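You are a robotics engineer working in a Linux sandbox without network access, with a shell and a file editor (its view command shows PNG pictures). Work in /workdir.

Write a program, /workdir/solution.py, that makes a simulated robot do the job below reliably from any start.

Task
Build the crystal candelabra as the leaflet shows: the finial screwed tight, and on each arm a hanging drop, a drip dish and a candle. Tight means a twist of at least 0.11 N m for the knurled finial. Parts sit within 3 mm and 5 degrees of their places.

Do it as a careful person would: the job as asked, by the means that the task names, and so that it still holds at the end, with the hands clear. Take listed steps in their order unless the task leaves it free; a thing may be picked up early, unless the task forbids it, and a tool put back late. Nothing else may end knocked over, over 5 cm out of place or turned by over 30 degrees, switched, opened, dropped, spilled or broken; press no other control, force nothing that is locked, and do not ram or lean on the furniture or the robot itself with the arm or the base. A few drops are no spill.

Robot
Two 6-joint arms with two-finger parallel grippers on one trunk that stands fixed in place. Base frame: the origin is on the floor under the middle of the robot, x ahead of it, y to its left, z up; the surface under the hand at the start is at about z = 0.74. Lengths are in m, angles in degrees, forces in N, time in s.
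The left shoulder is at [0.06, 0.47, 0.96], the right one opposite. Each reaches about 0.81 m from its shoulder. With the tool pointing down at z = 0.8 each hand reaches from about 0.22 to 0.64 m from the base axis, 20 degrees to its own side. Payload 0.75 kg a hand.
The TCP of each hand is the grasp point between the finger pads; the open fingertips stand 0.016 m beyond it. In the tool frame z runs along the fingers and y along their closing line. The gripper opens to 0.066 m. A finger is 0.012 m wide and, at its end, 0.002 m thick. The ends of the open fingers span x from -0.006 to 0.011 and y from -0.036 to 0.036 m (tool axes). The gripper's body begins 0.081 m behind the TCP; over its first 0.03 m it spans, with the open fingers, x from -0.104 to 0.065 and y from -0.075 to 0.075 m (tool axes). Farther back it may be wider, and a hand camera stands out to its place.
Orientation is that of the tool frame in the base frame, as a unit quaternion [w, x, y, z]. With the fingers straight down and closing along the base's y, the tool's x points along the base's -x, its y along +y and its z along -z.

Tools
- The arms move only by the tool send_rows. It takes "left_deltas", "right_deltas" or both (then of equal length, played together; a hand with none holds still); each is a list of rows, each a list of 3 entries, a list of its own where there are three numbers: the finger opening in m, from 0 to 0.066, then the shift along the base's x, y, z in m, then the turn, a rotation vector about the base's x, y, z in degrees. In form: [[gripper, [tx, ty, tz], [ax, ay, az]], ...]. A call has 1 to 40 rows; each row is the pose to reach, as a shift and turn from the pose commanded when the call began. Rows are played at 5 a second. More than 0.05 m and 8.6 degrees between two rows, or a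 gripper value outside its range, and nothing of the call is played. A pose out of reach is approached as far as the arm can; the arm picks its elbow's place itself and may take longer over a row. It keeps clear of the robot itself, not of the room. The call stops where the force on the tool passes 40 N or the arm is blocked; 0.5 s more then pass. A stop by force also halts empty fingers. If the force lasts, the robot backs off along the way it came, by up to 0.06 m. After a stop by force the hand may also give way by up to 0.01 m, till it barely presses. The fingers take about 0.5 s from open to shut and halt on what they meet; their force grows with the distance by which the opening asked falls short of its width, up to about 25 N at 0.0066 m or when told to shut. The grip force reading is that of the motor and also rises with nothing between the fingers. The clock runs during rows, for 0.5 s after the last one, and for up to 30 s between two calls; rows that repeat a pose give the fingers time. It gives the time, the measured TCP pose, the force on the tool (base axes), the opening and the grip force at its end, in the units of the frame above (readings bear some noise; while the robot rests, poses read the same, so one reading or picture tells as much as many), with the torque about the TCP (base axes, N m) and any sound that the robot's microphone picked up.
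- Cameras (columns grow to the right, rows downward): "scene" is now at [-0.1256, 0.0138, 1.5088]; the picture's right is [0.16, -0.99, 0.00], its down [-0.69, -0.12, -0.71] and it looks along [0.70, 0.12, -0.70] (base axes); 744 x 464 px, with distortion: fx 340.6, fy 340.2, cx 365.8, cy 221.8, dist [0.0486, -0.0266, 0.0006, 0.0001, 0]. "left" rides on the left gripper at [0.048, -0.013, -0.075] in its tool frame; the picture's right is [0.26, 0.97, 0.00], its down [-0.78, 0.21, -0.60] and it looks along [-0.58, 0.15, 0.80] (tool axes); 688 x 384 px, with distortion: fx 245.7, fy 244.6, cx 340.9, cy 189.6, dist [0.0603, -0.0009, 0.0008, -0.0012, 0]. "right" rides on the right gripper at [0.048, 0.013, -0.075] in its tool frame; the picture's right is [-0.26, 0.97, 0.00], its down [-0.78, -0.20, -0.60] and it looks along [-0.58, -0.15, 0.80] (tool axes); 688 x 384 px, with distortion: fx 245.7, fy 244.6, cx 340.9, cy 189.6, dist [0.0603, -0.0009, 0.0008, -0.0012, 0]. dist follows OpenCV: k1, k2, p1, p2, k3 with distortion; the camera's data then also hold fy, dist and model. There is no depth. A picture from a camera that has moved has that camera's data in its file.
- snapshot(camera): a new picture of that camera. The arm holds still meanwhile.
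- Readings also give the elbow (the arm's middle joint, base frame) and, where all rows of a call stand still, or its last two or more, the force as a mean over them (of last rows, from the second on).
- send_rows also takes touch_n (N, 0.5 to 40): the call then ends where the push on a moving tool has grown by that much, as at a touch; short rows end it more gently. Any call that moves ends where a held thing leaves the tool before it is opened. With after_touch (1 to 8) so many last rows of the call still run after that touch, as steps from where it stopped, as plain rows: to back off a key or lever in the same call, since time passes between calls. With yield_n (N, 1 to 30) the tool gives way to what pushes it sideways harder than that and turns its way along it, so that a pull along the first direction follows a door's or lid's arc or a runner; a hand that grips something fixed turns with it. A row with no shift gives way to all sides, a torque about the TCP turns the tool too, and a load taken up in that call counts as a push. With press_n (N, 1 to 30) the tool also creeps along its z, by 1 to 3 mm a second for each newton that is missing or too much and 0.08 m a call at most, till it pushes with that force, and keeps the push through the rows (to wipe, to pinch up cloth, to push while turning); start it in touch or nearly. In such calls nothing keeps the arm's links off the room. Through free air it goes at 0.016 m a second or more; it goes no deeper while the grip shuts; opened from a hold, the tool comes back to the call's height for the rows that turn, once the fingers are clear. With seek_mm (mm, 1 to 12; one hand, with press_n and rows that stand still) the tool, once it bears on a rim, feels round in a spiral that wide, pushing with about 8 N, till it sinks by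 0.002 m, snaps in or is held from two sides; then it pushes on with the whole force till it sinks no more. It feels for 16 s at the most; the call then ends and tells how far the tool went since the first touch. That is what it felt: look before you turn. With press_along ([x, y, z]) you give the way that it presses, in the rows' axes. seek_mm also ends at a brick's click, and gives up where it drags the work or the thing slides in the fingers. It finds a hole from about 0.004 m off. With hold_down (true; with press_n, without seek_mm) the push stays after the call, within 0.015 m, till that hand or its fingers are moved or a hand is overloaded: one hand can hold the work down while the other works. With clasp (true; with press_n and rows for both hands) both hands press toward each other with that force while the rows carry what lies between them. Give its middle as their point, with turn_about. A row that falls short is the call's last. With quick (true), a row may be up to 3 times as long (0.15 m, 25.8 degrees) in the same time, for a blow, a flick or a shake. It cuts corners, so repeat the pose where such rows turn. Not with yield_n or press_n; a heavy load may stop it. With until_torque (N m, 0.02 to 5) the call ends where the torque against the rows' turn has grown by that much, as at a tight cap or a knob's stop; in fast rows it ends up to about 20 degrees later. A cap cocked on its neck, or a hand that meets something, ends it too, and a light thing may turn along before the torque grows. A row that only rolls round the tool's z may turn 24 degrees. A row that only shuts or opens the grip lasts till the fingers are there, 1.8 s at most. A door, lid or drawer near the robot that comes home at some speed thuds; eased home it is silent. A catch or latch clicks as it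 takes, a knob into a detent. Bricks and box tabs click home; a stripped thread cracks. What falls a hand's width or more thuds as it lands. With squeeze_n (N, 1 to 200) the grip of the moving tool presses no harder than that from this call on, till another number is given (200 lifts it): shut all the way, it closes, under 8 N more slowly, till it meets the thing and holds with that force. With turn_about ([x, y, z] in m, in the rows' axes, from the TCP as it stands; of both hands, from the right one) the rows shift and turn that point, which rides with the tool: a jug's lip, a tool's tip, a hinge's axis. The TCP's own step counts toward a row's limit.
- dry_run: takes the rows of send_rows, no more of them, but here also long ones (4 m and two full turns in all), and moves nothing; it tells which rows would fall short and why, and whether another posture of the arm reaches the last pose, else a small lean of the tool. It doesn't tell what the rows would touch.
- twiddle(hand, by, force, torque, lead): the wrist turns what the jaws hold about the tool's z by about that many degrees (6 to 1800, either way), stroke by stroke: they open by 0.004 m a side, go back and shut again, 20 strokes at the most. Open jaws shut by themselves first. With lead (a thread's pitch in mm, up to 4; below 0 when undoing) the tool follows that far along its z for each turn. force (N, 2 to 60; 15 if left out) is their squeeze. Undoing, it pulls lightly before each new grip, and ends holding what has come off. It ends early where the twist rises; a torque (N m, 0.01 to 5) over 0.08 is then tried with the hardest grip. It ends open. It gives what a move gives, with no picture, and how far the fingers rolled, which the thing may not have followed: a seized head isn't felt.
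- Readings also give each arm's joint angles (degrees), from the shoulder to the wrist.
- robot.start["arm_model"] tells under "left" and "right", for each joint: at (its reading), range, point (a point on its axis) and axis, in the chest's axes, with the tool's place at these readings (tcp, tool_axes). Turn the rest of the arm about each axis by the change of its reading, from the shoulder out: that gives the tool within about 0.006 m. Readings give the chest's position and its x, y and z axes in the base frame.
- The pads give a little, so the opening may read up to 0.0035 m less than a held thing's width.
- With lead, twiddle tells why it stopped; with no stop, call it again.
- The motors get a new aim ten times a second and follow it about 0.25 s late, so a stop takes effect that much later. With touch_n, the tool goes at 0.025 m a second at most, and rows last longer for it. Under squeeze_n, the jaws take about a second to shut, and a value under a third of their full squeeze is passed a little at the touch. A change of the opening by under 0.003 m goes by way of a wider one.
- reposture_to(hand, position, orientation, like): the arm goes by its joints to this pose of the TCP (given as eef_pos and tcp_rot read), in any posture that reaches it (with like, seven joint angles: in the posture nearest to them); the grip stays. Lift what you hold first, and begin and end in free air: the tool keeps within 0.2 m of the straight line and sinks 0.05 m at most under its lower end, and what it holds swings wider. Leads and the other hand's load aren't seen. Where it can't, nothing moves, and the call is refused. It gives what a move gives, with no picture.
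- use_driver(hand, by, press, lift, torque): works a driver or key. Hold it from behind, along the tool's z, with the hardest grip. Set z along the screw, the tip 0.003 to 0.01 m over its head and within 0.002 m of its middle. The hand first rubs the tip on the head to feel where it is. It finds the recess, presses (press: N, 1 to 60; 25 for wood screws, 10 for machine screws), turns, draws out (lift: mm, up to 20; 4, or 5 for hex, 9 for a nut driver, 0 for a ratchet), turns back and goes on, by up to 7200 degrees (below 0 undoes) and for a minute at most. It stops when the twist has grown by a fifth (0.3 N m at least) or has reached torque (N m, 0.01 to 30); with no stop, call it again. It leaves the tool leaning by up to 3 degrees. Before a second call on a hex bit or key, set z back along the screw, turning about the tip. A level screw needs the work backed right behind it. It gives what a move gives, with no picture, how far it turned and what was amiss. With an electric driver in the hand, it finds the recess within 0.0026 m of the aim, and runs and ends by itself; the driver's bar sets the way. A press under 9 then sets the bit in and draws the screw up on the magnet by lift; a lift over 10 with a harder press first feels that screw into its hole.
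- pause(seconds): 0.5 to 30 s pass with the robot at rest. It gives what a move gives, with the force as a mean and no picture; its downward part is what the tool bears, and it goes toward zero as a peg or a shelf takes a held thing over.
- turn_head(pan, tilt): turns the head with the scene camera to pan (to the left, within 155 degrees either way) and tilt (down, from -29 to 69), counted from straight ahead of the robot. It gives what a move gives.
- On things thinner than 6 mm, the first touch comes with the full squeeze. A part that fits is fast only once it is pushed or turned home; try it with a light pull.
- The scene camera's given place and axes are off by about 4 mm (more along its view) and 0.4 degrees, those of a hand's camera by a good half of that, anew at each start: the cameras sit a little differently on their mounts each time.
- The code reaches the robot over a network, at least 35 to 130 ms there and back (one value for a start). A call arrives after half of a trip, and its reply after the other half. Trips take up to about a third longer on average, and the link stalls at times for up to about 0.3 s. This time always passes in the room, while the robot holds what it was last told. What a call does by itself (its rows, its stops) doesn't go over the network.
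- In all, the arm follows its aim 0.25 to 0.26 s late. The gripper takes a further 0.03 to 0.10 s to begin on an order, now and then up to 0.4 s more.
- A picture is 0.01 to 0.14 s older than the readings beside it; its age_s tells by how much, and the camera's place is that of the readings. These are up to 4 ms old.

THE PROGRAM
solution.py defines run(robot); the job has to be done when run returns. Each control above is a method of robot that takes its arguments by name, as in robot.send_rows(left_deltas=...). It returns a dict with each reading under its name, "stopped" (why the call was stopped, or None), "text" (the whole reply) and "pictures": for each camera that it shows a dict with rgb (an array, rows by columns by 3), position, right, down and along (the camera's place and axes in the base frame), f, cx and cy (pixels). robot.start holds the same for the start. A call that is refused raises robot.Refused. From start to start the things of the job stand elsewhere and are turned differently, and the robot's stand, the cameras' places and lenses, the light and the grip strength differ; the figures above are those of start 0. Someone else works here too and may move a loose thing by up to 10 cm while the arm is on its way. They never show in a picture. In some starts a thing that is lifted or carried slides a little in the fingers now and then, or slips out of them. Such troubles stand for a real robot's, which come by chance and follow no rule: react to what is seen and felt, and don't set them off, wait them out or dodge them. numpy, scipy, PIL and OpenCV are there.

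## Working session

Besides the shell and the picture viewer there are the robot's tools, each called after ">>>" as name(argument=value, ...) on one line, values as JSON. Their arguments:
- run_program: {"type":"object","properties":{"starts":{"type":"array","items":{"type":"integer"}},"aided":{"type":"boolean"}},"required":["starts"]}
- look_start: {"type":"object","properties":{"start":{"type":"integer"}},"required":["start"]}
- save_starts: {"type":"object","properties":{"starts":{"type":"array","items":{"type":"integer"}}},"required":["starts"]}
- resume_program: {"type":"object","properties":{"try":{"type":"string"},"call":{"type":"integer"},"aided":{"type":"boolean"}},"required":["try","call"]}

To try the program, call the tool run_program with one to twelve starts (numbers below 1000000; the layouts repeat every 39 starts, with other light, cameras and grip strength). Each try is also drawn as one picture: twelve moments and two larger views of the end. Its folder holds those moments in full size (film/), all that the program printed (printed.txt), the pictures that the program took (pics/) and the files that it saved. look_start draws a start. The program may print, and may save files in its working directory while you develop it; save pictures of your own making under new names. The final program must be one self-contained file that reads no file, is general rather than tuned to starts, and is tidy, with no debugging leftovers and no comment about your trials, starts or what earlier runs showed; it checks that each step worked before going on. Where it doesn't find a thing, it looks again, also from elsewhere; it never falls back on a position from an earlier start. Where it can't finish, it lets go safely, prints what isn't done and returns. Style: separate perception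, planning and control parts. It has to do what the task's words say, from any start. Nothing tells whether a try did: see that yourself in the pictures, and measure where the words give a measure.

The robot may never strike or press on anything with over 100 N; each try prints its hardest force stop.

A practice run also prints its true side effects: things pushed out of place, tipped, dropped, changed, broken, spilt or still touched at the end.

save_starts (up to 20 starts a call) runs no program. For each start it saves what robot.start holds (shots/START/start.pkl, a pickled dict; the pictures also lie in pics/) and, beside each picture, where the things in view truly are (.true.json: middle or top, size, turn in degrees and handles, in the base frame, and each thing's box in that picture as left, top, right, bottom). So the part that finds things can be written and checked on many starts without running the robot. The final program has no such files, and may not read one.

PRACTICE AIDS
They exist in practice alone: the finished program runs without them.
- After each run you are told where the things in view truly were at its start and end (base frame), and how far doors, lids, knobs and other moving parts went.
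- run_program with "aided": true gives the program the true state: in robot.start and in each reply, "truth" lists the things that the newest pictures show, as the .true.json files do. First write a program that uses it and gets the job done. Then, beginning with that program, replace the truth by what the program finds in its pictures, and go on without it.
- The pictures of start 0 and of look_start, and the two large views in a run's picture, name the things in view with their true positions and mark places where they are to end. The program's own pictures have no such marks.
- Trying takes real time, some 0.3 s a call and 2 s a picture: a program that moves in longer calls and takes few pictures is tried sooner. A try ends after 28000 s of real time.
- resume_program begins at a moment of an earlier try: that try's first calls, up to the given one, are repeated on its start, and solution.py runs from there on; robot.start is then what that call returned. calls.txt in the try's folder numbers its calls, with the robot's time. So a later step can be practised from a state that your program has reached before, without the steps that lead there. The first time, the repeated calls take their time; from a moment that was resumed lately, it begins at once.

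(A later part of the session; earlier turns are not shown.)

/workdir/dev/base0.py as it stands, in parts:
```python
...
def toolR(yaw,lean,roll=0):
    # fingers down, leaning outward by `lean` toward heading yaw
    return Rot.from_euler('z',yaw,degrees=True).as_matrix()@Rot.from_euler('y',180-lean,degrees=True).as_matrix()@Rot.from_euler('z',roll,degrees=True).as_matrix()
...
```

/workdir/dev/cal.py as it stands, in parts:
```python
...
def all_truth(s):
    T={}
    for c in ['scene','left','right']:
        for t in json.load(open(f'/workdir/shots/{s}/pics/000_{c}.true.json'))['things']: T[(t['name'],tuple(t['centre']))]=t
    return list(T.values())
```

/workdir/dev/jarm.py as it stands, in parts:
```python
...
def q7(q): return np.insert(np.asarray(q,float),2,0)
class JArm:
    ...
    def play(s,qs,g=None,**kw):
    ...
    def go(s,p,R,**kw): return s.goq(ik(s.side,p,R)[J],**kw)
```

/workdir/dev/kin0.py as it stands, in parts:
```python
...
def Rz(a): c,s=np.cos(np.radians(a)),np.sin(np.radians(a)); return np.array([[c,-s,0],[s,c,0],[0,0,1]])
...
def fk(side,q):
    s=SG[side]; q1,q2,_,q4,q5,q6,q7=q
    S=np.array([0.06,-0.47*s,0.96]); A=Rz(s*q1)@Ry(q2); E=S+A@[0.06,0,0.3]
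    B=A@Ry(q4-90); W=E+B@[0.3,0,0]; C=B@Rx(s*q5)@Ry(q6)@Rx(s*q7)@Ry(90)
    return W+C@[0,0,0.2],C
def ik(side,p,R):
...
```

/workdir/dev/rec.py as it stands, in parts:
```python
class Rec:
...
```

```bash
cd /workdir; cat dev/base0.py dev/pm.py dev/cal.py dev/ba.py dev/fing.py dev/rec.py dev/mont.py
```

```text
import numpy as np, pickle, time
from scipy.spatial.transform import Rotation as Rot
def q2R(q): return Rot.from_quat([q[1],q[2],q[3],q[0]]).as_matrix()
def R2q(R):
    q=Rot.from_matrix(R).as_quat(); return [q[3],q[0],q[1],q[2]]
def unit(v): v=np.asarray(v,float); return v/np.linalg.norm(v)
def toolR(yaw,lean,roll=0):
    # fingers down, leaning outward by `lean` toward heading yaw
    return Rot.from_euler('z',yaw,degrees=True).as_matrix()@Rot.from_euler('y',180-lean,degrees=True).as_matrix()@Rot.from_euler('z',roll,degrees=True).as_matrix()
LOG=[]
class Arm:
    def __init__(s,robot,side):
        s.r=robot; s.side=side; s.last=robot.start
        s.p=np.array(robot.start[side+'_eef_pos'],float); s.R=q2R(robot.start[side+'_tcp_rot']); s.g=0.066
    def pose(s): return np.array(s.last[s.side+'_eef_pos']),q2R(s.last[s.side+'_tcp_rot'])
    def rows(s,p,R,g,step=0.04,astep=8):
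        d=np.asarray(p)-s.p; rv=Rot.from_matrix(R@s.R.T).as_rotvec(degrees=True)
        n=int(max(1,np.ceil(np.linalg.norm(d)/step),np.ceil(np.linalg.norm(rv)/astep)))
        return [[g,list(d*(i+1)/n),list(rv*(i+1)/n)] for i in range(n)]
    def go(s,p=None,R=None,g=None,step=0.04,hold=1,**kw):
        p=s.p if p is None else np.asarray(p,float); R=s.R if R is None else R; g=s.g if g is None else g
        rows=s.rows(p,R,g,step); rows+=[rows[-1]]*hold
        r=s.r.send_rows(**{s.side+'_deltas':rows},**kw)
        s.last=r; s.p=p.copy(); s.R=R.copy(); s.g=g
        mp,mR=s.pose()
        if r['stopped'] or np.linalg.norm(mp-p)>0.04: print(s.side,'go',np.round(p,3),'err',np.round((mp-p)*1e3,1),np.round(Rot.from_matrix(mR@R.T).as_rotvec(degrees=True),1),'F',r[s.side+'_wrist_force'],'open',r[s.side+'_opening'],r['stopped'],list(r.get('pictures',{})))
        return r
def snap(robot,cam,tag=''):
    r=robot.snapshot(camera=cam); LOG.append((tag,cam,{k:v for k,v in r.items()})); return r
def dump():
    pickle.dump(LOG,open('log.pkl','wb'))
# parametric models for calibration
import sys; sys.path.insert(0,'/workdir/dev')
exec(open('/workdir/src/00_head.py').read()); exec(open('/workdir/src/10_geometry.py').read())
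BRASS,PINK,BLUE,WOOD,WHITE,OAK,GLASS,DARK=range(8)
from scipy.interpolate import CubicSpline
def plate(xs,ys,z0,z1,mat):
    return box(xs,ys,(z0,z1),mat)
def m_arm(p):
    pts=[(0,p['bh']-1)]+[(p[f'tx{i}'],p[f'tz{i}']) for i in range(11)]+[(p['cx'],p['c0']+1)]
    return Mesh(box((-p['ta'],p['ta']),(-p['tb'],p['tb']),(-p['th'],0),BRASS),box((-p['ba'],p['ba']),(-p['bb'],p['bb']),(0,p['bh']),BRASS),
      tube(pts,p['tr'],BRASS),
      lathe([(0,p['c0']),(p['cr0'],p['c0']),(p['fr'],p['c1']),(p['fr'],p['c2']),(p['cr'],p['c2']),(p['cr2'],p['c3']),(p['ci'],p['c3']),(p['ci'],p['c4']),(0,p['c4'])],BRASS,(p['cx'],0,0)),
      fork(p))
def fork(p):
    w,s,a,b,c=p['fw'],p['sw'],p['f0'],p['f1'],p['f2']
    out=[(a,-w),(c,-w),(c,-s),(b,-s),(b,s),(c,s),(c,w),(a,w)]
    V,F,_=skin([[(x,y,z) for x,y in out] for z in (p['fz0'],p['fz1'])],BRASS)
    cap=np.array([(0,1,2),(0,2,3),(0,3,4),(0,4,7),(4,5,6),(4,6,7)])
    return V,np.r_[F,cap[:,::-1],cap+8],BRASS
P_arm=dict(ta=6,tb=4,th=20,ba=6.5,bb=6,bh=16,tr=4.5,cx=80,c0=22,cr0=6,fr=19,c1=31,c2=34.5,cr=14.5,cr2=14,c3=61,ci=11,c4=40,fw=10,sw=3,f0=80,f1=122,f2=138.5,fz0=15.5,fz1=18.5)
for i,(x,z) in enumerate([(0.5,28),(6,38),(18,41),(30,38),(37,28),(42,0),(47,-10),(56,-15),(67,-15),(77,-9),(80,2)]): P_arm[f'tx{i}']=x; P_arm[f'tz{i}']=z
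def m_stand(p):
    h=p['hz']
    pcs=[lathe([(0,0),(80,0),(80,p['b1']),(p['br'],p['b2']),(0,p['b2'])],WHITE,sides=48),
      lathe([(p['r0'],p['b2']-1),(p['r0'],p['z0']),(p['r1'],p['z1']),(p['r2'],p['z2']),(p['r3'],p['z3']),(p['r4'],p['z4']),(p['r5'],p['z5']),(p['r6'],p['z6']),(p['hr'],p['z7']),(p['hr'],h),(0,h)],BRASS,sides=36),
      lathe([(p['rr'],h-1),(p['rr'],235),(0,235)],BRASS,sides=12)]
    for k in range(3): pcs.append(slab([(p['sa'],p['sb'],h-0.5),(p['sa'],p['sb'],h+0.05),(0,0,h+0.05)],DARK,(p['sr'],0,0),120*k+p['so']))
    return Mesh(*pcs)
P_stand=dict(b1=18,b2=22,br=76,r0=34,z0=25,r1=11,z1=44,r2=8,z2=54,r3=14,z3=68,r4=9,z4=80,r5=12,z5=86,r6=34,z6=90,z7=94,hr=40,hz=118,rr=4,sa=6.5,sb=4.5,sr=27,so=-30)
def m_column(p):
    return Mesh(lathe([(p['ri'],0)]+[(p[f'r{i}'],p.get(f'z{i}',0 if i==0 else 105)) for i in range(8)]+[(p['ri'],105),(p['ri'],0)],PINK))
P_column=dict(ri=5,r0=13,r1=13,z1=6,r2=9,z2=16,r3=11,z3=40,r4=16.5,z4=65,r5=14,z5=82,r6=9,z6=95,r7=11.5)
def m_finial(p):
    return Mesh(lathe([(0,0),(p['r0'],0),(p['r0'],p['z1']),(p['r2'],p['z2']),(0,p['z2'])],BRASS),lathe([(p['r2'],p['z2']),(p['r3'],p['z3']),(p['r4'],p['z4']),(0,50)],GLASS))
P_finial=dict(r0=14,z1=14,r2=8,z2=20,r3=13.5,z3=28,r4=11,z4=38)
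def m_dish(p):
    return Mesh(lathe([(p['ri'],0),(p['r0'],0),(p['r1'],p['z1']),(p['r2'],14),(p['r3'],14),(p['r4'],p['z4']),(p['ri'],p['z5']),(p['ri'],0)],PINK,sides=32))
P_dish=dict(ri=15.5,r0=20,r1=27.5,z1=7,r2=28,r3=25.5,r4=24,z4=8,z5=3)
def m_candle(p):
    return Mesh(lathe([(0,0),(p['r0'],0),(p['r1'],p['z1']),(p['r2'],p['z2']),(0,p['z2'])],WHITE))
P_candle=dict(r0=10.5,r1=9,z1=106,r2=2,z2=116)
def m_drop(p):
    return Mesh(lathe([(0,p['h0']),(p['r0'],p['h0']),(p['hr'],p['h1']),(p['hr'],p['h2']),(p['r3'],80),(0,80)],BRASS,sides=16),lathe([(p['nr'],p['n0']-1),(p['nr'],p['h0']+1)],BRASS,sides=10),
       lathe([(0,0),(p['g1'],p['gz1']),(p['g2'],p['gz2']),(3,p['n0']),(0,p['n0'])],GLASS,sides=12))
P_drop=dict(h0=62,r0=3,hr=7,h1=66,h2=77,r3=4.5,nr=2,n0=48,g1=9,gz1=12,g2=9,gz2=36)
def block(x,y,a,b,h,ha,hb):
    return slab([(a,b,13),(a,b,h),(ha,hb,h),(ha,hb,15),(0,0,15)],OAK,(x,y,0))
def m_aboard(p):
    return Mesh(box((-120,120),(-160,160),(0,14),BLUE),*[block(p['x'],y,p['a'],p['b'],p['h'],p['ha'],p['hb']) for y in (-100,0,100)])
P_aboard=dict(x=-31,a=14,b=14,h=48,ha=6.5,hb=4.5)
def m_cboard(p):
    return Mesh(box((-120,120),(-160,160),(0,14),BLUE),*[box((x-p['da'],x+p['da']),(-110-p['da'],-110+p['da']),(13,p['dh']),OAK) for x in (-80,0,80)],*[box((x-p['ca'],x+p['ca']),(100-p['ca'],100+p['ca']),(13,p['ch']),OAK) for x in (-80,0,80)])
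P_cboard=dict(da=17,dh=48,ca=18,ch=32)
MODELS={'scroll arm':(m_arm,P_arm),'candelabra stand':(m_stand,P_stand),'pink glass column':(m_column,P_column),'knurled finial':(m_finial,P_finial),'pink drip dish':(m_dish,P_dish),'cream candle':(m_candle,P_candle),'crystal drop':(m_drop,P_drop),'arm board':(m_aboard,P_aboard),'candle board':(m_cboard,P_cboard)}
from pm import *
import pickle,json,os
class Pic:
    maps={}
    def __init__(s,d,name,reply):
        s.name=name; s.reply=reply; s.f=np.array([d['f'],d['fy']]); s.c=np.array([d['cx'],d['cy']]); h,w=d['rgb'].shape[:2]; s.size=(w,h)
        K=np.array([[d['f'],0,d['cx']],[0,d['fy'],d['cy']],[0,0,1]])
        mx,my=cv2.initUndistortRectifyMap(K,np.array(d['dist'],float),None,K,(w,h),cv2.CV_32FC1)
        s.rgb=cv2.remap(d['rgb'],mx,my,cv2.INTER_CUBIC)
        ok=(mx>1)&(mx<w-2)&(my>1)&(my<h-2)
        if name!='scene':
            mxv=s.rgb.max(-1).astype(int); dark=(mxv<100)&(mxv-s.rgb.min(-1)<16)
            dark=cv2.morphologyEx(dark.astype('u1'),cv2.MORPH_OPEN,np.ones((7,7)))
            n,l=cv2.connectedComponents(dark); keep=[k for k in np.unique(l[-40:]) if k]
            ok&=~(cv2.dilate(np.isin(l,keep).astype('u1'),np.ones((11,11)))>0)
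        s.ok=ok
        R=np.array([d['right'],d['down'],d['along']],float).T; u,_,v=np.linalg.svd(R)
        s.T0=pose(d['position'],u@v); s.T=s.T0.copy()
        lab=cv2.cvtColor(s.rgb.astype('f4')/255,cv2.COLOR_RGB2Lab); s.feat=lab*np.array([0.6,1,1],'f4')
    def proj(s,P): return P[...,:2]/np.maximum(P[...,2:],1e-3)*s.f+s.c
def contour(mesh,T,pic,spacing=5):
    eye=-T[:3,:3].T@T[:3,3]; front=mesh.normals@eye>mesh.offsets
    a,b=front[mesh.beside[:,0]],front[mesh.beside[:,1]]
    sel=np.flatnonzero((a!=b)|(a&b&mesh.sharp)); e=mesh.edges[sel]
    Vc=apply(T,mesh.vertices); uv=pic.proj(Vc)
    good=(Vc[e,2]>0.02).all(1); sel=sel[good]; e=e[good]
    d=uv[e[:,1]]-uv[e[:,0]]; L=np.minimum(np.linalg.norm(d,axis=1),1500)
    cum=np.r_[0,np.cumsum(L)]; at=np.arange(spacing/2,cum[-1],spacing); k=np.searchsorted(cum,at)-1; t=(at-cum[k])/L[k]
    e=e[k]; P=Vc[e[:,0]]*(1-t[:,None])+Vc[e[:,1]]*t[:,None]
    n=unit(d[k])[:,::-1]*[1,-1]
    f=np.where(a[sel],mesh.beside[sel,0],mesh.beside[sel,1])[k]
    n*=np.where(((pic.proj(P)-uv[mesh.faces[f]].mean(1))*n).sum(1)<0,-1,1)[:,None]
    u=pic.proj(P); ok=(u>2).all(1)&(u<np.array(pic.size)-3).all(1); ok[ok]=pic.ok[u[ok,1].astype(int),u[ok,0].astype(int)]
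    return dict(e=e[ok],t=t[ok],P=P[ok],n=n[ok],u=u[ok],sil=(a!=b)[sel][k][ok],mat=mesh.material[f][ok]),Vc[mesh.faces[front]]
def hidden(pic,u,z,tri,eps=0.0008):
    tri=tri[(tri[...,2]>0.01).all(1)]
    uv=pic.proj(tri); lo,hi=uv.min(1),uv.max(1)
    i,j=np.nonzero((u[:,None,0]>lo[:,0])&(u[:,None,0]<hi[:,0])&(u[:,None,1]>lo[:,1])&(u[:,None,1]<hi[:,1]))
    r=uv[j]-u[i,None]; w=r[:,[1,2,0],0]*r[:,[2,0,1],1]-r[:,[1,2,0],1]*r[:,[2,0,1],0]; w=w/(w.sum(1,keepdims=True)+1e-12)
    hit=(w>0).all(1)&((w/tri[j,:,2]).sum(1)>1/(z[i]-eps))
    out=np.zeros(len(u),bool); out[i[hit]]=True; return out
def search(pic,u,n,R):
    s=np.arange(-R-1,R+1.01,0.5); tg=n[:,::-1]*[1,-1]
    pr=0
    for o in (-1.2,0,1.2):
        q=(u+o*tg)[:,None]+n[:,None]*s[None,:,None]; pr=pr+cv2.remap(pic.feat,q[...,0].astype('f4'),q[...,1].astype('f4'),cv2.INTER_LINEAR)/3
    g=np.linalg.norm(pr[:,4:]-pr[:,:-4],axis=-1); s=s[2:-2]
    pk=np.zeros_like(g,bool); pk[:,1:-1]=(g[:,1:-1]>=g[:,2:])&(g[:,1:-1]>g[:,:-2])
    sc=np.where(pk,np.minimum(g,18)*np.exp(-0.5*(s/(0.7*R))**2),0); k=np.clip(sc.argmax(1),1,len(s)-2); i=np.arange(len(u))
    a,b,c=g[i,k-1],g[i,k],g[i,k+1]; off=s[k]+0.5*np.clip(0.5*(a-c)/np.minimum(a-2*b+c,-1e-6),-1,1)
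    return off,np.clip((b-2)/8,0,1)*(sc.max(1)>0)
def visible(pic,objs,meshes,spacing=5):
    Ti=inverse(pic.T); cs=[]; tris=[]
    for o in objs:
        m=meshes[o['name']]; T=Ti@o['T']; c=apply(T,m.middle)
        if c[2]<-m.radius or np.linalg.norm(c)>(0.6 if pic.name!='scene' else 3): cs.append(None); continue
        c,t=contour(m,T,pic,spacing); cs.append(c); tris.append(t)
    tris=np.vstack(tris)
    for k,c in enumerate(cs):
        if c is None or not len(c['u']): cs[k]=None; continue
        uv=pic.proj(tris); near=(uv.max(1)>c['u'].min(0)).all(1)&(uv.min(1)<c['u'].max(0)).all(1)
        ok=~hidden(pic,c['u']+0.3*c['n']*c['sil'][:,None],c['P'][:,2],tris[near])&(c['mat']!=GLASS)
        cs[k]={a:b[ok] for a,b in c.items()} if ok.any() else None
    return cs
def overlay(pic,objs,meshes,scale=2,crop=None):
    im=cv2.resize(pic.rgb[...,::-1],None,fx=scale,fy=scale,interpolation=cv2.INTER_CUBIC)
    for c in visible(pic,objs,meshes,2.5):
        if c is None: continue
        for u in c['u']: cv2.circle(im,tuple(int(a) for a in ((u+0.5)*scale-0.5)*4),int(1.2*scale),(0,255,0) if scale<3 else (255,0,0),-1,cv2.LINE_AA,2)
    if pic.name!='scene': im=im[::-1,::-1]
    if crop: x,y,w=crop; im=im[(y-w//2)*scale:(y+w//2)*scale,(x-w//2)*scale:(x+w//2)*scale]
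    return im.copy()
def truth_objs(things,meshes):
    out=[]
    for t in things:
        if t['name'] not in meshes: continue
        m=meshes[t['name']]; R=about(Z,t['yaw'])
        if t['name']=='scroll arm': R=R@(about(Y,t['tilt']) if t['tilt']<8 else about(X,t['tilt']))
        mid={'cream candle':[0,0,0.061],'arm board':[0,0,.024],'candle board':[0,0,.024]}.get(t['name'],m.middle)
        T=pose(np.array(t['centre'])-R@mid,R)
        out.append(dict(name=t['name'],T=T,T0=T.copy(),truth=t,mid=np.array(mid)))
    return out
def all_truth(s):
    T={}
    for c in ['scene','left','right']:
        for t in json.load(open(f'/workdir/shots/{s}/pics/000_{c}.true.json'))['things']: T[(t['name'],tuple(t['centre']))]=t
    return list(T.values())
from cal import *
import scipy.sparse as sp, scipy.sparse.linalg as spl
def load():
    meshes={k:f(p) for k,(f,p) in MODELS.items()}; sets=[]
    for s,run in [(11,'005_start11'),(0,'006_start0')]+[(s,f'008_start{s}') for s in (3,31,24,28,12,16)]:
        if s==11: raw=[(c,r) for t,c,r in pickle.load(open(f'/workdir/runs/{run}/log.pkl','rb'))]
        else: raw=[(k['camera'],o) for i,(n,k,o) in enumerate(pickle.load(open(f'/workdir/runs/{run}/calls.pkl','rb'))) if n=='snapshot' and not(s==0 and i>70)]
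        pics=[Pic(r['pictures'][c],c,r) for c,r in raw]
        for p in pics: p.reply={k:v for k,v in p.reply.items() if k!='pictures'}
        th=all_truth(s)
        for c,r in raw:
            for t in r['truth']:
                if 'board' in t['name'] and t['name'] not in [a['name'] for a in th]: th.append(t)
        names=[a['name'] for a in th]
        if 'arm board' not in names:
            up=sorted([t for t in th if t['name']=='scroll arm' and t['tilt']==3],key=lambda t:t['centre'][0]); a=up[0]; R=about(Z,a['yaw'])
            slot={11:-1,3:-1,12:0,16:-1,24:0,28:0,31:-1}[s]
            c=np.array(a['centre'])-R@[0.0357,0.1*slot,0.04]; th.append(dict(name='arm board',centre=c,yaw=a['yaw'],tilt=0,loose=1))
        if 'candle board' not in names:
            cs=[t for t in th if t['name']=='cream candle']; c=np.mean([t['centre'] for t in cs],0); R=about(Z,cs[0]['yaw'])
            th.append(dict(name='candle board',centre=c-R@[0,0.1,0.051],yaw=cs[0]['yaw'],tilt=0,loose=1))
        th=[t for t in th if t['tilt']<4 or (s==0 and t['name']=='scroll arm')]
        sets.append(dict(s=s,pics=pics,objs=truth_objs(th,meshes)))
    return sets
def coarse(pic,objs,meshes,R=22):
    cs=[c for c in visible(pic,objs,meshes,6) if c is not None]
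    if not cs: return
    P=np.vstack([c['P'] for c in cs]); n=np.vstack([c['n'] for c in cs])
    g=cv2.GaussianBlur(pic.feat,(0,0),1.5); gx=cv2.Sobel(g,-1,1,0)/8; gy=cv2.Sobel(g,-1,0,1)/8
    a,b,c=(gx*gx).sum(-1),(gx*gy).sum(-1),(gy*gy).sum(-1); m=a+c; w=pic.ok/(m+2)
    A=cv2.GaussianBlur(np.dstack([(a-c)*w,2*b*w]),(0,0),2).astype('f4'); n2=np.c_[n[:,0]**2-n[:,1]**2,2*n[:,0]*n[:,1]]
    best=(-1e9,0); rng=np.random.default_rng(0); mu=np.zeros(6); sd=np.r_[[0.004]*3,[0.03]*3]*(0.3 if pic.name=='scene' else 1); sd0=sd.copy()
    for it in range(7):
        D=mu+sd*rng.normal(size=(1200,6)); Q=P[None]-D[:,None,:3]-np.cross(D[:,None,3:],P[None]); u=pic.proj(Q).astype('f4')
        sc=(cv2.remap(A,u[...,0],u[...,1],cv2.INTER_LINEAR)*n2).sum((1,2))/len(P)-0.003*((D/sd0)**2).sum(1)
        k=np.argsort(-sc)[:40]; mu=D[k].mean(0); sd=0.75*D[k].std(0)+0.25*sd*0.6
    pic.T=pic.T@pose(mu[:3],rotation(mu[3:]))
def step(sets,params,R,geo=True,objfree=True,only=None):
    meshes={k:MODELS[k][0](params[k]) for k in MODELS}; idx={}; dV={}; n=0
    for k in MODELS:
        idx[k]=n; n+=len(params[k])
        dV[k]=np.stack([(MODELS[k][0]({**params[k],a:params[k][a]+0.1}).vertices-meshes[k].vertices)/0.1 for a in params[k]],-1) if geo else None
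    ng=n
    for S in sets:
        for o in S['objs']+S['pics']:
            if isinstance(o,dict): o['i']=n
            else: o.i=n
            n+=6
    H=np.zeros((n,n)); b=np.zeros(n); tot=[]
    for k in MODELS:
        for j,a in enumerate(params[k]):
            w=1/1.5**2 if geo else 1e8; H[idx[k]+j,idx[k]+j]+=w; b[idx[k]+j]+=0.05*w*(MODELS[k][1][a]-params[k][a])*geo
    for S in sets:
        for o in S['objs']:
            t=o['truth']; tl=t['tilt']; loose=t.get('loose',0)
            sa=np.radians([0.2,0.2,0.4] if tl==0 else [1,1,1] if tl<5 else [8,8,8]); sc=np.full(3,0.0004)*(8 if loose else 1)
            if t['name']=='scroll arm': sc*=2
            if not objfree: sa=sa*0+1e-5; sc=sc*0+1e-6
            m=o['T'][:3,:3]@o['mid']; r=np.r_[np.array(t['centre'])-o['T'][:3,3]-m,rotation_vector(o['T0'][:3,:3]@o['T'][:3,:3].T)]*objfree
            J=np.eye(6); J[:3,3:]=-skew(m); W=np.diag(1/np.r_[sc,sa]**2); i=o['i']; H[i:i+6,i:i+6]+=J.T@W@J; b[i:i+6]+=J.T@W@r
        for p in S['pics']:
            W=np.diag(1/np.r_[[0.008]*3,[0.05]*3]**2); i=p.i; H[i:i+6,i:i+6]+=W; b[i:i+6]+=W@difference(p.T0,p.T)
            if getattr(p,'bad',0): continue
            st=[]
            for o,c in zip(S['objs'],visible(p,S['objs'],meshes)):
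                if c is None: continue
                off,w=search(p,c['u'],c['n'],R); P=c['P']; st.append(((np.abs(off)<1.2)&(w>0.2)))
                g=c['n']*p.f/P[:,2:]; g=np.c_[g,-(g*P[:,:2]).sum(1)/P[:,2]]@p.T[:3,:3].T; Pw=apply(p.T,P)
                Js=[g,np.cross(Pw-o['T'][:3,3],g),-g,-np.cross(Pw-p.T[:3,3],g)]; ii=[o['i']+np.arange(6),p.i+np.arange(6)]
                if geo and p.name!='scene':
                    D=dV[o['name']]; D=D[c['e'][:,0]]*(1-c['t'][:,None,None])+D[c['e'][:,1]]*c['t'][:,None,None]
                    Js.append(np.einsum('ni,nip->np',g@o['T'][:3,:3],D)); ii.append(idx[o['name']]+np.arange(D.shape[2]))
                J=np.hstack(Js); ii=np.concatenate(ii); w=w/(1+(off/(0.3*R))**2)**2*0.3
                H[np.ix_(ii,ii)]+=J.T@(J*w[:,None]); b[ii]+=J.T@(w*off)
            p.q=np.concatenate(st).mean() if st else 0; tot.append(p.q)
    d=np.sqrt(np.diag(H)); x=np.linalg.solve(H/d/d[:,None],b/d)/d
    for k in MODELS:
        for j,a in enumerate(params[k]): params[k][a]+=x[idx[k]+j]*1.4
    for S in sets:
        for o in S['objs']: o['T']=nudged(o['T'],x[o['i']:o['i']+6]*1.4)
        for p in S['pics']: p.T=nudged(p.T,x[p.i:p.i+6]*1.4)
    return np.mean(tot)
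def save(sets,params,f='/workdir/dev/ba.pkl'): pickle.dump(([([p.T for p in S['pics']],[o['T'] for o in S['objs']]) for S in sets],params),open(f,'wb'))
def restore(f='/workdir/dev/ba.pkl'):
    sets=load(); st,params=pickle.load(open(f,'rb'))
    for S,(a,b) in zip(sets,st):
        for p,T in zip(S['pics'],a): p.T=T
        for o,T in zip(S['objs'],b): o['T']=T
    for k in MODELS: params[k]={a:params[k].get(a,v) for a,v in MODELS[k][1].items()}
    return sets,params
def meshes_of(params): return {k:MODELS[k][0](params[k]) for k in MODELS}
from cal import *
import cal
from mont import mont
def m_finger(p,sg):
    rect=lambda x0,x1,y0,y1,y2,z:[(x1,y1,z),(x0,y2,z),(x0,y0,z),(x1,y0,z)]
    a=skin([rect(0,0.01,10,10.01,10.01,-55),rect(p['bx0'],p['bx1'],p['by0'],p['by1'],p['by2'],-55),rect(p['tx0'],p['tx1'],p['ty0'],p['ty1'],p['ty1'],p['tz']),rect(0,0.01,1,1.01,1.01,p['tz'])],DARK)
    prof=[(p[f'kx{i}'],p[f'kz{i}']) for i in range(8)]
    k=skin([[(0.01*x,p['ky0']-0.001,-55+0.01*z) for x,z in prof],[(x,p['ky0']+p['ks']*(z+50),z) for x,z in prof],[(x,p['ky1']+p['ko']*(z+50),z) for x,z in prof],[(0.01*x,p['ky1'],-55+0.01*z) for x,z in prof]],DARK)
    pcs=[a,k]
    if sg<0: pcs=[(V*[1,-1,1],F[:,::-1],m) for V,F,m in pcs]
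    return Mesh(*pcs)
P0=dict(bx0=-19,bx1=13,by0=7,by1=30,by2=28,tx0=-4.5,tx1=5.5,ty0=0,ty1=2,tz=19,ky0=7,ky1=33,ks=-0.1,ko=0)
for i,(x,z) in enumerate([(-12,-50),(8,-36),(16,-41),(20,-46),(21,-51),(17,-56),(22,-80),(-15,-80)]): P0[f'kx{i}']=x; P0[f'kz{i}']=z
def loadf():
    pics=[]
    def add(d,side,rd,key):
        p=Pic(d,'scene',None); p.name=side; p.key=key; p.g=rd[side+'_opening']
        p.T0=inverse(pose(rd[side+'_eef_pos'],Rotation.from_quat(np.roll(rd[side+'_tcp_rot'],-1)).as_matrix()))@p.T0
        p.feat=(np.log(p.rgb.astype('f4').mean(-1,keepdims=True)+60)*60*np.ones(3)).astype('f4'); pics.append(p)
    for s in range(39):
        st=pickle.load(open(f"/workdir/shots/{s}/start.pkl",'rb'))
        for side in ('left','right'): add(st['pictures'][side],side,st,(s,side))
    C=pickle.load(open('/workdir/runs/006_start0/calls.pkl','rb'))
    for i in range(83,102,2):
        side=C[i][1]['camera']; add(C[i][2]['pictures'][side],side,C[i-1][2],(0,side))
    return pics
def sil(p,params,ms):
    objs=[dict(name=sg,T=pose((0,sg*p.g/2,0))) for sg in (1,-1)]; return objs,visible(p,objs,ms,4)
if __name__=='__main__':
    pics=loadf(); params=dict(P0); keys=sorted({p.key for p in pics}); cam={k:[p.T0 for p in pics if p.key==k][0] for k in keys}; cam0=dict(cam); ng=len(params)
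    for it,R in enumerate([14,14,12,10,10,8,8,6,6,4,4,3,3,3,2,2,2]):
        ms={sg:m_finger(params,sg) for sg in (1,-1)}; dV={sg:np.stack([(m_finger({**params,a:params[a]+0.1},sg).vertices-ms[sg].vertices)/0.1 for a in params],-1) for sg in ms}
        n=ng+6*len(keys); H=np.zeros((n,n)); b=np.zeros(n); H[np.arange(ng),np.arange(ng)]=[400 if a in('ks','ko') else 0.3 for a in params]; q=[]
        for j,k in enumerate(keys):
            W=np.diag(1/np.r_[[0.0015]*3,[0.003]*3]**2); i=ng+6*j; H[i:i+6,i:i+6]+=W; b[i:i+6]+=W@difference(cam0[k],cam[k])
        for p in pics:
            p.T=cam[p.key]; objs,cs=sil(p,params,ms)
            for o,c in zip(objs,cs):
                if c is None: continue
                off,w=search(p,c['u'],c['n'],R); P=c['P']; out=(c['u']+c['n']*(off[:,None]+4)).astype(int).clip(0,[687,383]); inn=(c['u']+c['n']*(off[:,None]-4)).astype(int).clip(0,[687,383])
                w=w*c['sil']*(p.rgb[out[:,1],out[:,0]].max(-1)>p.rgb[inn[:,1],inn[:,0]].max(-1)*1.0+35); q.append(np.mean(np.abs(off[w>0])<1) if w.any() else 0)
                g=c['n']*p.f/P[:,2:]; g=np.c_[g,-(g*P[:,:2]).sum(1)/P[:,2]]@p.T[:3,:3].T; Pw=apply(p.T,P); D=dV[o['name']]; D=D[c['e'][:,0]]*(1-c['t'][:,None,None])+D[c['e'][:,1]]*c['t'][:,None,None]
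                Jm=np.hstack([-g,-np.cross(Pw-p.T[:3,3],g),np.einsum('ni,nip->np',g,D)]); ii=np.r_[ng+6*keys.index(p.key)+np.arange(6),np.arange(ng)]
                w=w/(1+(off/(0.3*R))**2)**2*0.3*(4 if p.g<0.06 else 1); H[np.ix_(ii,ii)]+=Jm.T@(Jm*w[:,None]); b[ii]+=Jm.T@(w*off)
        x=np.linalg.solve(H,b)*1.3
        for j,a in enumerate(params): params[a]+=x[j]
        for j,k in enumerate(keys): cam[k]=nudged(cam[k],x[ng+6*j:ng+6*j+6])
    print(np.mean(q),{a:round(float(v),2) for a,v in params.items()})
    d=np.array([difference(cam[k],cam0[k]) for k in keys]); print((d[:,:3]*1e3).mean(0),(d[:,:3]*1e3).std(0),np.degrees(d[:,3:]).std(0))
    for k in keys:
        if k[0] in (11,0,3,24,28,12,16,31): print(k,np.round(difference(cam[k],cam0[k])[:3]*1e3,1))
    ms={sg:m_finger(params,sg) for sg in (1,-1)}
    mont([overlay(p,sil(p,params,ms)[0],ms,2) for p in [pics[6],pics[9],pics[82],pics[85]]],2,scale=0.65)
class Rec:
    def __init__(s,r): s._r=r; s.start=r.start; s.Refused=r.Refused; s.calls=[('start',{},r.start)]
    def __getattr__(s,n):
        def f(**k):
            out=getattr(s._r,n)(**k); s.calls.append((n,k,out)); return out
        return f
    def save(s): pickle.dump(s.calls,open('calls.pkl','wb'))
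import sys,cv2,numpy as np
def mont(ims,cols,out='/tmp/a.png',scale=1.0):
    ims=[cv2.resize(i,None,fx=scale,fy=scale,interpolation=cv2.INTER_AREA if scale<1 else cv2.INTER_CUBIC) for i in ims]
    h=max(i.shape[0] for i in ims); w=max(i.shape[1] for i in ims)
    rows=(len(ims)+cols-1)//cols
    M=np.zeros((rows*h,cols*w,3),np.uint8)
    for k,i in enumerate(ims): M[k//cols*h:k//cols*h+i.shape[0],k%cols*w:k%cols*w+i.shape[1]]=i
    cv2.imwrite(out,M)
if __name__=='__main__':
    cols=int(sys.argv[1]); sc=float(sys.argv[2]); rot=sys.argv[3]=='r'
    ims=[]
    for f in sys.argv[4:]:
        i=cv2.imread(f)
        if rot and 'scene' not in f: i=i[::-1,::-1].copy()
        cv2.putText(i,f.split('/')[-1][:-4],(3,14),0,0.5,(0,255,0),1); ims.append(i)
    mont(ims,cols,scale=sc)
```

View /workdir/start0/pics/000_scene.png

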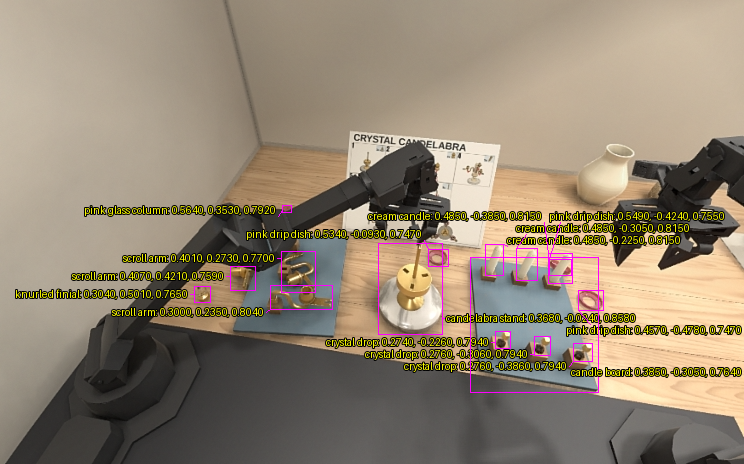

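```bash
cd /workdir/dev; cat > lay.py <<'E'
from cal import *
L=np.array([.06,.47]);R=np.array([.06,-.47])
for s in range(39):
    th=all_truth(s); g=lambda n:[t for t in th if t['name']==n]
    st=g('candelabra stand')[0]; c=np.array(st['centre'][:2])
    f=lambda t:'%d,%d'%(t['centre'][0]*100,t['centre'][1]*100)+('/%d'%t['tilt'] if t['tilt']>4 else '')
    cs=g('cream candle'); ds=g('crystal drop')
    print(s,'S',f(st),'L%d R%d'%(np.linalg.norm(c-L)*100,np.linalg.norm(c-R)*100),'AB',*map(f,g('arm board')),'CB',*map(f,g('candle board')),'col',*map(f,g('pink glass column')),'fin',*map(f,g('knurled finial')),'dish',*map(f,g('pink drip dish')),'arm',*map(f,g('scroll arm')))
print({t['name'] for s in range(39) for t in all_truth(s)})
E
python3 lay.py
```

```text
0 S 36,-2 L58 R54 AB CB 38,-30 col 56,35 fin 30,50 dish 45,-47 53,-9 54,-42/26 arm 30,23 40,42/92 40,27/82
1 S 49,16 L53 R76 AB CB 42,-24 col 65,36/89 fin 47,53 dish 61,-34 42,-43 30,-39 arm 33,33 41,31/82 53,34
2 S 36,20 L40 R73 AB CB 39,-8 col 47,66 fin 34,71 dish 53,24 45,-26 57,-14/25 arm 29,43 39,43 49,44
3 S 45,19 L47 R76 AB CB 42,-17 col 63,41 fin 41,62/93 dish 55,-32/24 35,1 43,-14 arm 35,43 45,43 56,57/84
4 S 48,9 L56 R70 AB CB 41,-26 col 32,54 fin 57,46 dish 41,-5 40,-18 35,-43 arm 37,40/83 41,33 51,32
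5 S 38,9 L50 R64 AB CB 42,-24 col 60,19 fin 62,35 dish 38,-13 45,-26 41,-39/11 arm 34,34 44,34 53,44/6
6 S 50,11 L56 R73 AB CB 47,-17 col 43,26 fin 34,52 dish 42,-38 43,-20 66,-21 arm 36,40 41,47/82 56,43
7 S 38,6 L52 R62 AB CB 45,-15 col 32,29 fin 58,59 dish 58,11 49,-18 55,-33 arm 40,60/80 42,48 53,48
8 S 49,0 L64 R63 AB CB 47,-29 col 34,15 fin 46,42 dish 51,-16/36 48,-38 49,-48 arm 39,33 46,30/82 66,41/103
9 S 50,10 L57 R72 AB 43,36 CB col 43,54/87 fin 51,53 dish 30,3 56,-5 44,-42 arm 35,32 43,33 56,34/82
10 S 39,8 L50 R64 AB CB 43,-25 col 44,54 fin 32,49/93 dish 37,-7 40,-42 45,-31 arm 34,30 46,40/75 54,31
11 S 49,3 L60 R66 AB CB 43,-30 col 39,50 fin 53,48 dish 55,-13 45,-30 56,-47 arm 30,26 40,26 50,26
12 S 41,7 L53 R64 AB CB 44,-24 col 54,23 fin 48,54 dish 60,-37/26 59,-4 59,-29 arm 33,33/64 45,33 64,47/86
13 S 39,4 L54 R61 AB CB 43,-30 col 44,43 fin 37,51 dish 53,-14 32,-11 38,-47 arm 33,32 43,31 53,31
14 S 43,9 L52 R67 AB CB 48,-20 col 67,33/80 fin 42,45 dish 50,-38 67,-24/11 38,-35 arm 37,43 47,42 56,38/90
15 S 38,12 L47 R67 AB CB 44,-24 col 52,46 fin 45,52 dish 64,-28 47,-7 37,-40 arm 36,42/76 41,32 51,33/60
16 S 57,15 L60 R80 AB CB col 40,65 fin 58,55 dish 40,21 44,-33 63,-17/38 arm 38,38 46,39/61 52,45/80
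17 S 48,11 L55 R72 AB CB 42,-21 col 53,55 fin 59,47 dish 30,18 34,-6 43,-25 arm 34,41 45,38/84 54,44
18 S 41,-7 L65 R52 AB CB 50,-32 col 41,15 fin 49,11 dish 45,5 45,-24 46,-33 arm 39,32 48,30 58,29
19 S 35,-3 L58 R53 AB CB 38,-29 col 42,50 fin 25,45 dish 52,-9 29,-46 57,-33 arm 28,31 38,32 48,33
20 S 46,-3 L64 R59 AB CB 43,-25 col 38,56 fin 64,30/93 dish 42,-43 30,3 39,-33 arm 34,29 41,39/82 54,31
21 S 39,2 L55 R59 AB CB 43,-24 col 34,18 fin 64,46/93 dish 41,-21 56,-9 38,-42 arm 35,34 45,35 56,36/60
22 S 37,19 L41 R73 AB CB col 41,53 fin 59,49 dish 39,-27/27 58,6 61,-20/12 arm 33,42 45,35/84 53,40
23 S 40,5 L54 R62 AB 45,32 CB col 56,13 fin 52,43 dish 44,-14 45,-24 53,-47 arm 35,29 45,28 54,27/82
24 S 48,2 L61 R65 AB CB 43,-25 col 60,17 fin 43,43 dish 40,-12/36 47,-28 42,-43 arm 34,32 42,32 53,40/29
25 S 44,6 L56 R65 AB CB 39,-27 col 54,25 fin 36,48 dish 40,-9 58,-37/17 38,-47 arm 28,28 38,28 48,28
26 S 46,2 L60 R63 AB CB 42,-30 col 44,16 fin 37,18 dish 40,-48 58,-45/12 44,-32 arm 33,28 43,28 53,28
27 S 52,15 L55 R77 AB CB 41,-18 col 52,59 fin 37,57 dish 37,19 33,-3/16 44,-7 arm 31,36 39,37/99 51,35
28 S 39,10 L49 R66 AB CB 44,-25 col 45,54 fin 53,24 dish 46,-9 63,-24 32,-10 arm 28,29/134 44,30 55,29/82
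29 S 48,2 L61 R65 AB CB 45,-25 col 59,47 fin 34,18 dish 32,-1 46,-18 46,-38/30 arm 31,37 41,35 57,33/118
30 S 46,6 L56 R66 AB CB 41,-24 col 62,35 fin 48,54 dish 40,-19 52,-9 42,-43 arm 34,32 44,30 53,28
31 S 39,22 L41 R76 AB CB 39,-13 col 51,67 fin 25,67 dish 53,13 41,7 34,-23 arm 28,44 41,45/82 54,48/90
32 S 45,13 L52 R71 AB CB 48,-18 col 54,58 fin 51,25 dish 59,-34/12 40,-37 38,-3/11 arm 43,43 50,38 56,42/82
33 S 42,4 L56 R62 AB CB 41,-24 col 41,18 fin 55,45 dish 58,-5 30,-39/12 58,-24/33 arm 32,33 42,32 52,31
34 S 38,6 L52 R62 AB CB 43,-30 col 46,50/87 fin 49,34 dish 36,-46 54,-13 61,-42/16 arm 34,28 44,28 54,28
35 S 49,7 L58 R69 AB CB 42,-20 col 47,28 fin 46,21 dish 32,0 61,-31/19 38,-14 arm 39,42/73 43,39 53,40
36 S 43,6 L55 R64 AB CB 41,-26 col 51,21 fin 57,43 dish 37,-19 58,-24/31 55,-9 arm 33,34 43,34 52,26/106
37 S 34,5 L50 R59 AB CB 38,-22 col 39,18 fin 35,46 dish 51,0 36,-43 56,-29/27 arm 29,33 41,38/77 49,34
38 S 38,-3 L60 R54 AB CB 43,-25 col 39,40 fin 60,32 dish 40,-26 57,-11/24 38,-41 arm 34,28 43,27 54,31
{'pink drip dish', 'cream candle', 'candelabra stand', 'crystal drop', 'chutney', 'arm board', 'candle board', 'scroll arm', 'knurled finial', 'pink glass column'}
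```

```bash
cd /workdir; ls runs/005_start11/pics | head -50; cat shots/3/pics/000_scene.true.json | head -c 1500
```

```text
000_left.json
000_left.png
000_right.json
000_right.png
000_scene.json
000_scene.png
005_scene.json
005_scene.png
008_left.json
008_left.png
013_left.json
013_left.png
017_left.json
017_left.png
022_left.json
022_left.png
027_left.json
027_left.png
032_left.json
032_left.png
036_left.json
036_left.png
042_left.json
042_left.png
047_left.json
047_left.png
052_left.json
052_left.png
056_left.json
056_left.png
061_left.json
061_left.png
066_left.json
066_left.png
071_left.json
071_left.png
075_left.json
075_left.png
080_left.json
080_left.png
085_left.json
085_left.png
091_left.json
091_left.png
096_left.json
096_left.png
101_left.json
101_left.png
105_left.json
105_left.png
{"time_s": 0.0, "things": [{"name": "candelabra stand", "centre": [0.451, 0.193, 0.857], "size": [0.16, 0.16, 0.235], "yaw": -11.0, "tilt": 0, "foot_top_z": [0.74, 0.975], "box": [271, 188, 324, 267]}, {"name": "scroll arm", "centre": [0.355, 0.431, 0.804], "size": [0.145, 0.038, 0.081], "yaw": -87.0, "tilt": 3, "foot_top_z": [0.76, 0.849], "box": [172, 248, 231, 270]}, {"name": "crystal drop", "centre": [0.319, -0.092, 0.794], "size": [0.019, 0.019, 0.08], "yaw": -94.0, "tilt": 1, "foot_top_z": [0.754, 0.834], "box": [392, 261, 399, 275]}, {"name": "pink drip dish", "centre": [0.552, -0.323, 0.754], "size": [0.056, 0.056, 0.014], "yaw": 5.0, "tilt": 24, "foot_top_z": [0.735, 0.774], "box": [451, 209, 467, 224]}, {"name": "cream candle", "centre": [0.529, -0.105, 0.815], "size": [0.021, 0.021, 0.122], "yaw": -94.0, "tilt": 0, "foot_top_z": [0.754, 0.876], "box": [390, 203, 398, 221]}, {"name": "scroll arm", "centre": [0.455, 0.436, 0.804], "size": [0.145, 0.038, 0.081], "yaw":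 -87.0, "tilt": 3, "foot_top_z": [0.76, 0.849], "box": [184, 219, 238, 241]}, {"name": "crystal drop", "centre": [0.315, -0.172, 0.794], "size": [0.019, 0.019, 0.08], "yaw": -94.0, "tilt": 1, "foot_top_z": [0.754, 0.834], "box": [421, 261, 431, 277]}, {"name": "pink drip dish", "centre": [0.352, 0.016, 0.747], "size": [0.056, 0.056, 0.014], "yaw": -40.0, "tilt": 0, "foot_top_z": [0.74, 0.754], "box": [346, 261, 366, 280]}, {"name": "cream candle", "centre": [0.524, -0.185, 0.815], "size": [0.021, 0.021, 
```

```bash
cd /workdir; cat > dev/e6.py <<'E'
def run(robot):
    robot=Rec(robot)
    st=[t for t in robot.start['truth'] if t['name']=='candelabra stand'][0]; c=np.array(st['centre']); c[2]=0.74+0.15
    a=JArm(robot,'left'); h=np.degrees(np.arctan2(c[1]-0.47,c[0]-0.06)); R=toolR(h,50)
    def rep(tag):
        r=robot.pause(seconds=0.6); s=robot.snapshot(camera='scene'); t=[t for t in s['truth'] if t['name']=='candelabra stand'][0]
        p,_=fk('left',q7(a.q))
        print(tag,'err',np.round((np.array(r['left_eef_pos'])-p)*1e3),'F',r['left_wrist_force'],'op',r['left_opening'],t['centre'],t['yaw'],t['tilt'])
    def line(p0,p1,R0,R1,n,**k):
        rv=Rot.from_matrix(R1@R0.T).as_rotvec()
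        a.play([ik('left',p0+(p1-p0)*i/n,Rot.from_rotvec(rv*i/n).as_matrix()@R0)[J] for i in range(1,n+1)],**k)
    p0=c-0.07*R[:,2]+[0,0,0.01]
    a.go(p0+[0,0,0.12],R); a.go(p0,R); line(p0,c+[0,0,.01],R,R,5); c=c+[0,0,.01]; rep('open')
    a.play([a.q]*4,g=0.0); rep('grip')
    mode=int(st['centre'][0]*1000)%2
    if st['centre'][1]<0.05:
        d=np.array([-0.12,0,0.0]); line(c,c+d,R,R,15); rep('drag'); c=c+d
        R2=Rz(-25)@R; line(c,c,R,R2,10); rep('turn'); 
        R3=Rz(25)@R; line(c,c,R2,R3,14); rep('turn'); R=R3
    else:
        for k in range(3):
            d=np.array([0,0,0.02]); line(c,c+d,R,R,5); c=c+d; rep('lift')
        d=np.array([-0.06,-0.05,0]); line(c,c+d,R,R,10); c=c+d; rep('carry')
        d=np.array([0,0,-0.06]); line(c,c+d,R,R,12); c=c+d; rep('down')
    a.play([a.q]*4,g=0.066); line(c,c-0.06*R[:,2]+[0,0,0.05],R,R,5); rep('end')
E
cat dev/base0.py dev/kin0.py dev/jarm.py dev/rec.py dev/e6.py > solution.py
```

```text
(no output)
```

>>> run_program(starts=[11,30], aided=true)

```text
start 11: the program ran to its end; ended at 27 s after 21 calls; force stops 0; side effects: none; picture: runs/009_start11/film.png
truly, at the start (base frame, m): candelabra stand middle [0.49, 0.038, 0.857], turned -75.0 degrees; scroll arm middle [0.308, 0.262, 0.804], turned -89.0 degrees; crystal drop middle [0.325, -0.225, 0.794], turned -90.0 degrees; pink drip dish middle [0.556, -0.13, 0.747], turned 47.0 degrees; cream candle middle [0.535, -0.225, 0.815], turned -90.0 degrees; scroll arm middle [0.408, 0.263, 0.804], turned -89.0 degrees; crystal drop middle [0.326, -0.305, 0.794], turned -90.0 degrees; pink drip dish middle [0.456, -0.309, 0.761], turned -90.0 degrees; cream candle middle [0.535, -0.305, 0.815], turned -90.0 degrees; scroll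 arm middle [0.508, 0.265, 0.804], turned -89.0 degrees; crystal drop middle [0.326, -0.385, 0.794], turned -90.0 degrees; pink drip dish middle [0.569, -0.47, 0.747], turned -53.0 degrees; cream candle middle [0.535, -0.385, 0.815], turned -90.0 degrees; pink glass column middle [0.395, 0.505, 0.792], turned 52.0 degrees; knurled finial middle [0.538, 0.486, 0.765], turned -41.0 degrees; candle board middle [0.435, -0.305, 0.764], turned -90.0 degrees
truly, at the end (base frame, m): candelabra stand middle [0.434, -0.016, 0.857], turned -132.0 degrees; scroll arm middle [0.308, 0.262, 0.804], turned -89.0 degrees; crystal drop middle [0.325, -0.225, 0.794], turned -90.0 degrees; pink drip dish middle [0.556, -0.13, 0.747], turned 47.0 degrees; cream candle middle [0.535, -0.225, 0.815], turned -90.0 degrees; scroll arm middle [0.408, 0.263, 0.804], turned -89.0 degrees; crystal drop middle [0.326, -0.305, 0.794], turned -90.0 degrees; pink drip dish middle [0.456, -0.309, 0.761], turned -90.0 degrees; cream candle middle [0.535, -0.305, 0.815], turned -90.0 degrees; scroll arm middle [0.508, 0.265, 0.804], turned -89.0 degrees; crystal drop middle [0.326, -0.385, 0.794], turned -90.0 degrees; pink drip dish middle [0.569, -0.47, 0.747], turned -53.0 degrees; cream candle middle [0.535, -0.385, 0.815], turned -90.0 degrees; pink glass column middle [0.395, 0.505, 0.792], turned 52.0 degrees; knurled finial middle [0.538, 0.486, 0.765], turned -41.0 degrees; candle board middle [0.435, -0.305, 0.764], turned -90.0 degrees
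open err [-2.  3. -2.] F [-8.3, 8.4, 2.3] op 0.0661 [0.49, 0.038, 0.857] -75.0 0
grip err [ 2.  6. -2.] F [-8.2, 10.8, 2.8] op 0.0076 [0.49, 0.038, 0.857] -75.0 0
drag err [ 2. -0.  7.] F [1.3, -0.9, 1.8] op 0.0 [0.434, -0.016, 0.857] -132.0 0
13 stopped in row 1 (left hand): the held thing left the tool; the commanded pose is now the measured one ['stopped in row 1 (left hand): the held thing left the tool; the commanded pose is now the measured one']
turn err [ 1. -0.  6.] F [0.4, 1.1, -0.1] op 0.0 [0.434, -0.016, 0.857] -132.0 0
turn err [ 2.  1. 10.] F [-4.4, 13.3, 0.1] op 0.0 [0.434, -0.016, 0.857] -132.0 0
end err [ 3. -1. -4.] F [3.6, -8.4, -3.9] op 0.0655 [0.434, -0.016, 0.857] -132.0 0

start 30: the program ran to its end; ended at 33 s after 27 calls; force stops 0; side effects: none; picture: runs/009_start30/film.png
truly, at the start (base frame, m): candelabra stand middle [0.46, 0.066, 0.857], turned 68.0 degrees; scroll arm middle [0.347, 0.327, 0.793], turned 75.0 degrees; crystal drop middle [0.305, -0.171, 0.794], turned -89.0 degrees; pink drip dish middle [0.404, -0.199, 0.761], turned -179.0 degrees; cream candle middle [0.515, -0.168, 0.815], turned -89.0 degrees; scroll arm middle [0.447, 0.302, 0.804], turned -91.0 degrees; crystal drop middle [0.307, -0.251, 0.794], turned -89.0 degrees; pink drip dish middle [0.525, -0.093, 0.747], turned 36.0 degrees; cream candle middle [0.516, -0.248, 0.815], turned -89.0 degrees; scroll arm middle [0.537, 0.283, 0.793], turned 82.0 degrees; crystal drop middle [0.307, -0.331, 0.794], turned -89.0 degrees; pink drip dish middle [0.425, -0.436, 0.747], turned 166.0 degrees; cream candle middle [0.517, -0.328, 0.815], turned -89.0 degrees; pink glass column middle [0.623, 0.353, 0.792], turned -51.0 degrees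; knurled finial middle [0.486, 0.547, 0.765], turned -95.0 degrees; candle board middle [0.416, -0.249, 0.764], turned -89.0 degrees
truly, at the end (base frame, m): candelabra stand middle [0.397, 0.017, 0.857], turned 68.0 degrees; scroll arm middle [0.347, 0.327, 0.793], turned 75.0 degrees; crystal drop middle [0.305, -0.171, 0.794], turned -89.0 degrees; pink drip dish middle [0.404, -0.199, 0.761], turned -179.0 degrees; cream candle middle [0.515, -0.168, 0.815], turned -89.0 degrees; scroll arm middle [0.447, 0.302, 0.804], turned -91.0 degrees; crystal drop middle [0.307, -0.251, 0.794], turned -89.0 degrees; pink drip dish middle [0.525, -0.093, 0.747], turned 36.0 degrees; cream candle middle [0.516, -0.248, 0.815], turned -89.0 degrees; scroll arm middle [0.537, 0.283, 0.793], turned 82.0 degrees; crystal drop middle [0.307, -0.331, 0.794], turned -89.0 degrees; pink drip dish middle [0.425, -0.436, 0.747], turned 166.0 degrees; cream candle middle [0.517, -0.328, 0.815], turned -89.0 degrees; pink glass column middle [0.623, 0.353, 0.792], turned -51.0 degrees; knurled finial middle [0.486, 0.547, 0.765], turned -95.0 degrees; candle board middle [0.416, -0.249, 0.764], turned -89.0 degrees
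open err [-3.  2.  2.] F [-7.8, 5.5, 3.1] op 0.0659 [0.46, 0.066, 0.857] 68.0 0
grip err [-5. -1.  2.] F [-8.0, 4.8, 2.7] op 0.0078 [0.46, 0.066, 0.857] 68.0 0
lift err [ -5.   0. -18.] F [7.6, -9.1, -12.2] op 0.0078 [0.459, 0.066, 0.858] 67.0 0
lift err [-11.   2. -37.] F [3.3, -6.6, -18.9] op 0.0077 [0.452, 0.068, 0.858] 63.0 0
lift err [-12.   4. -56.] F [3.7, -6.2, -25.8] op 0.0077 [0.451, 0.07, 0.858] 61.0 1
carry err [ -3.  13. -55.] F [7.1, -5.6, -26.0] op 0.0077 [0.399, 0.028, 0.857] 61.0 0
down err [-4.  2.  6.] F [-8.8, 7.4, 7.0] op 0.0079 [0.397, 0.017, 0.858] 68.0 0
end err [ 1.  0. -7.] F [7.3, -10.0, -2.5] op 0.0659 [0.397, 0.017, 0.857] 68.0 0
```

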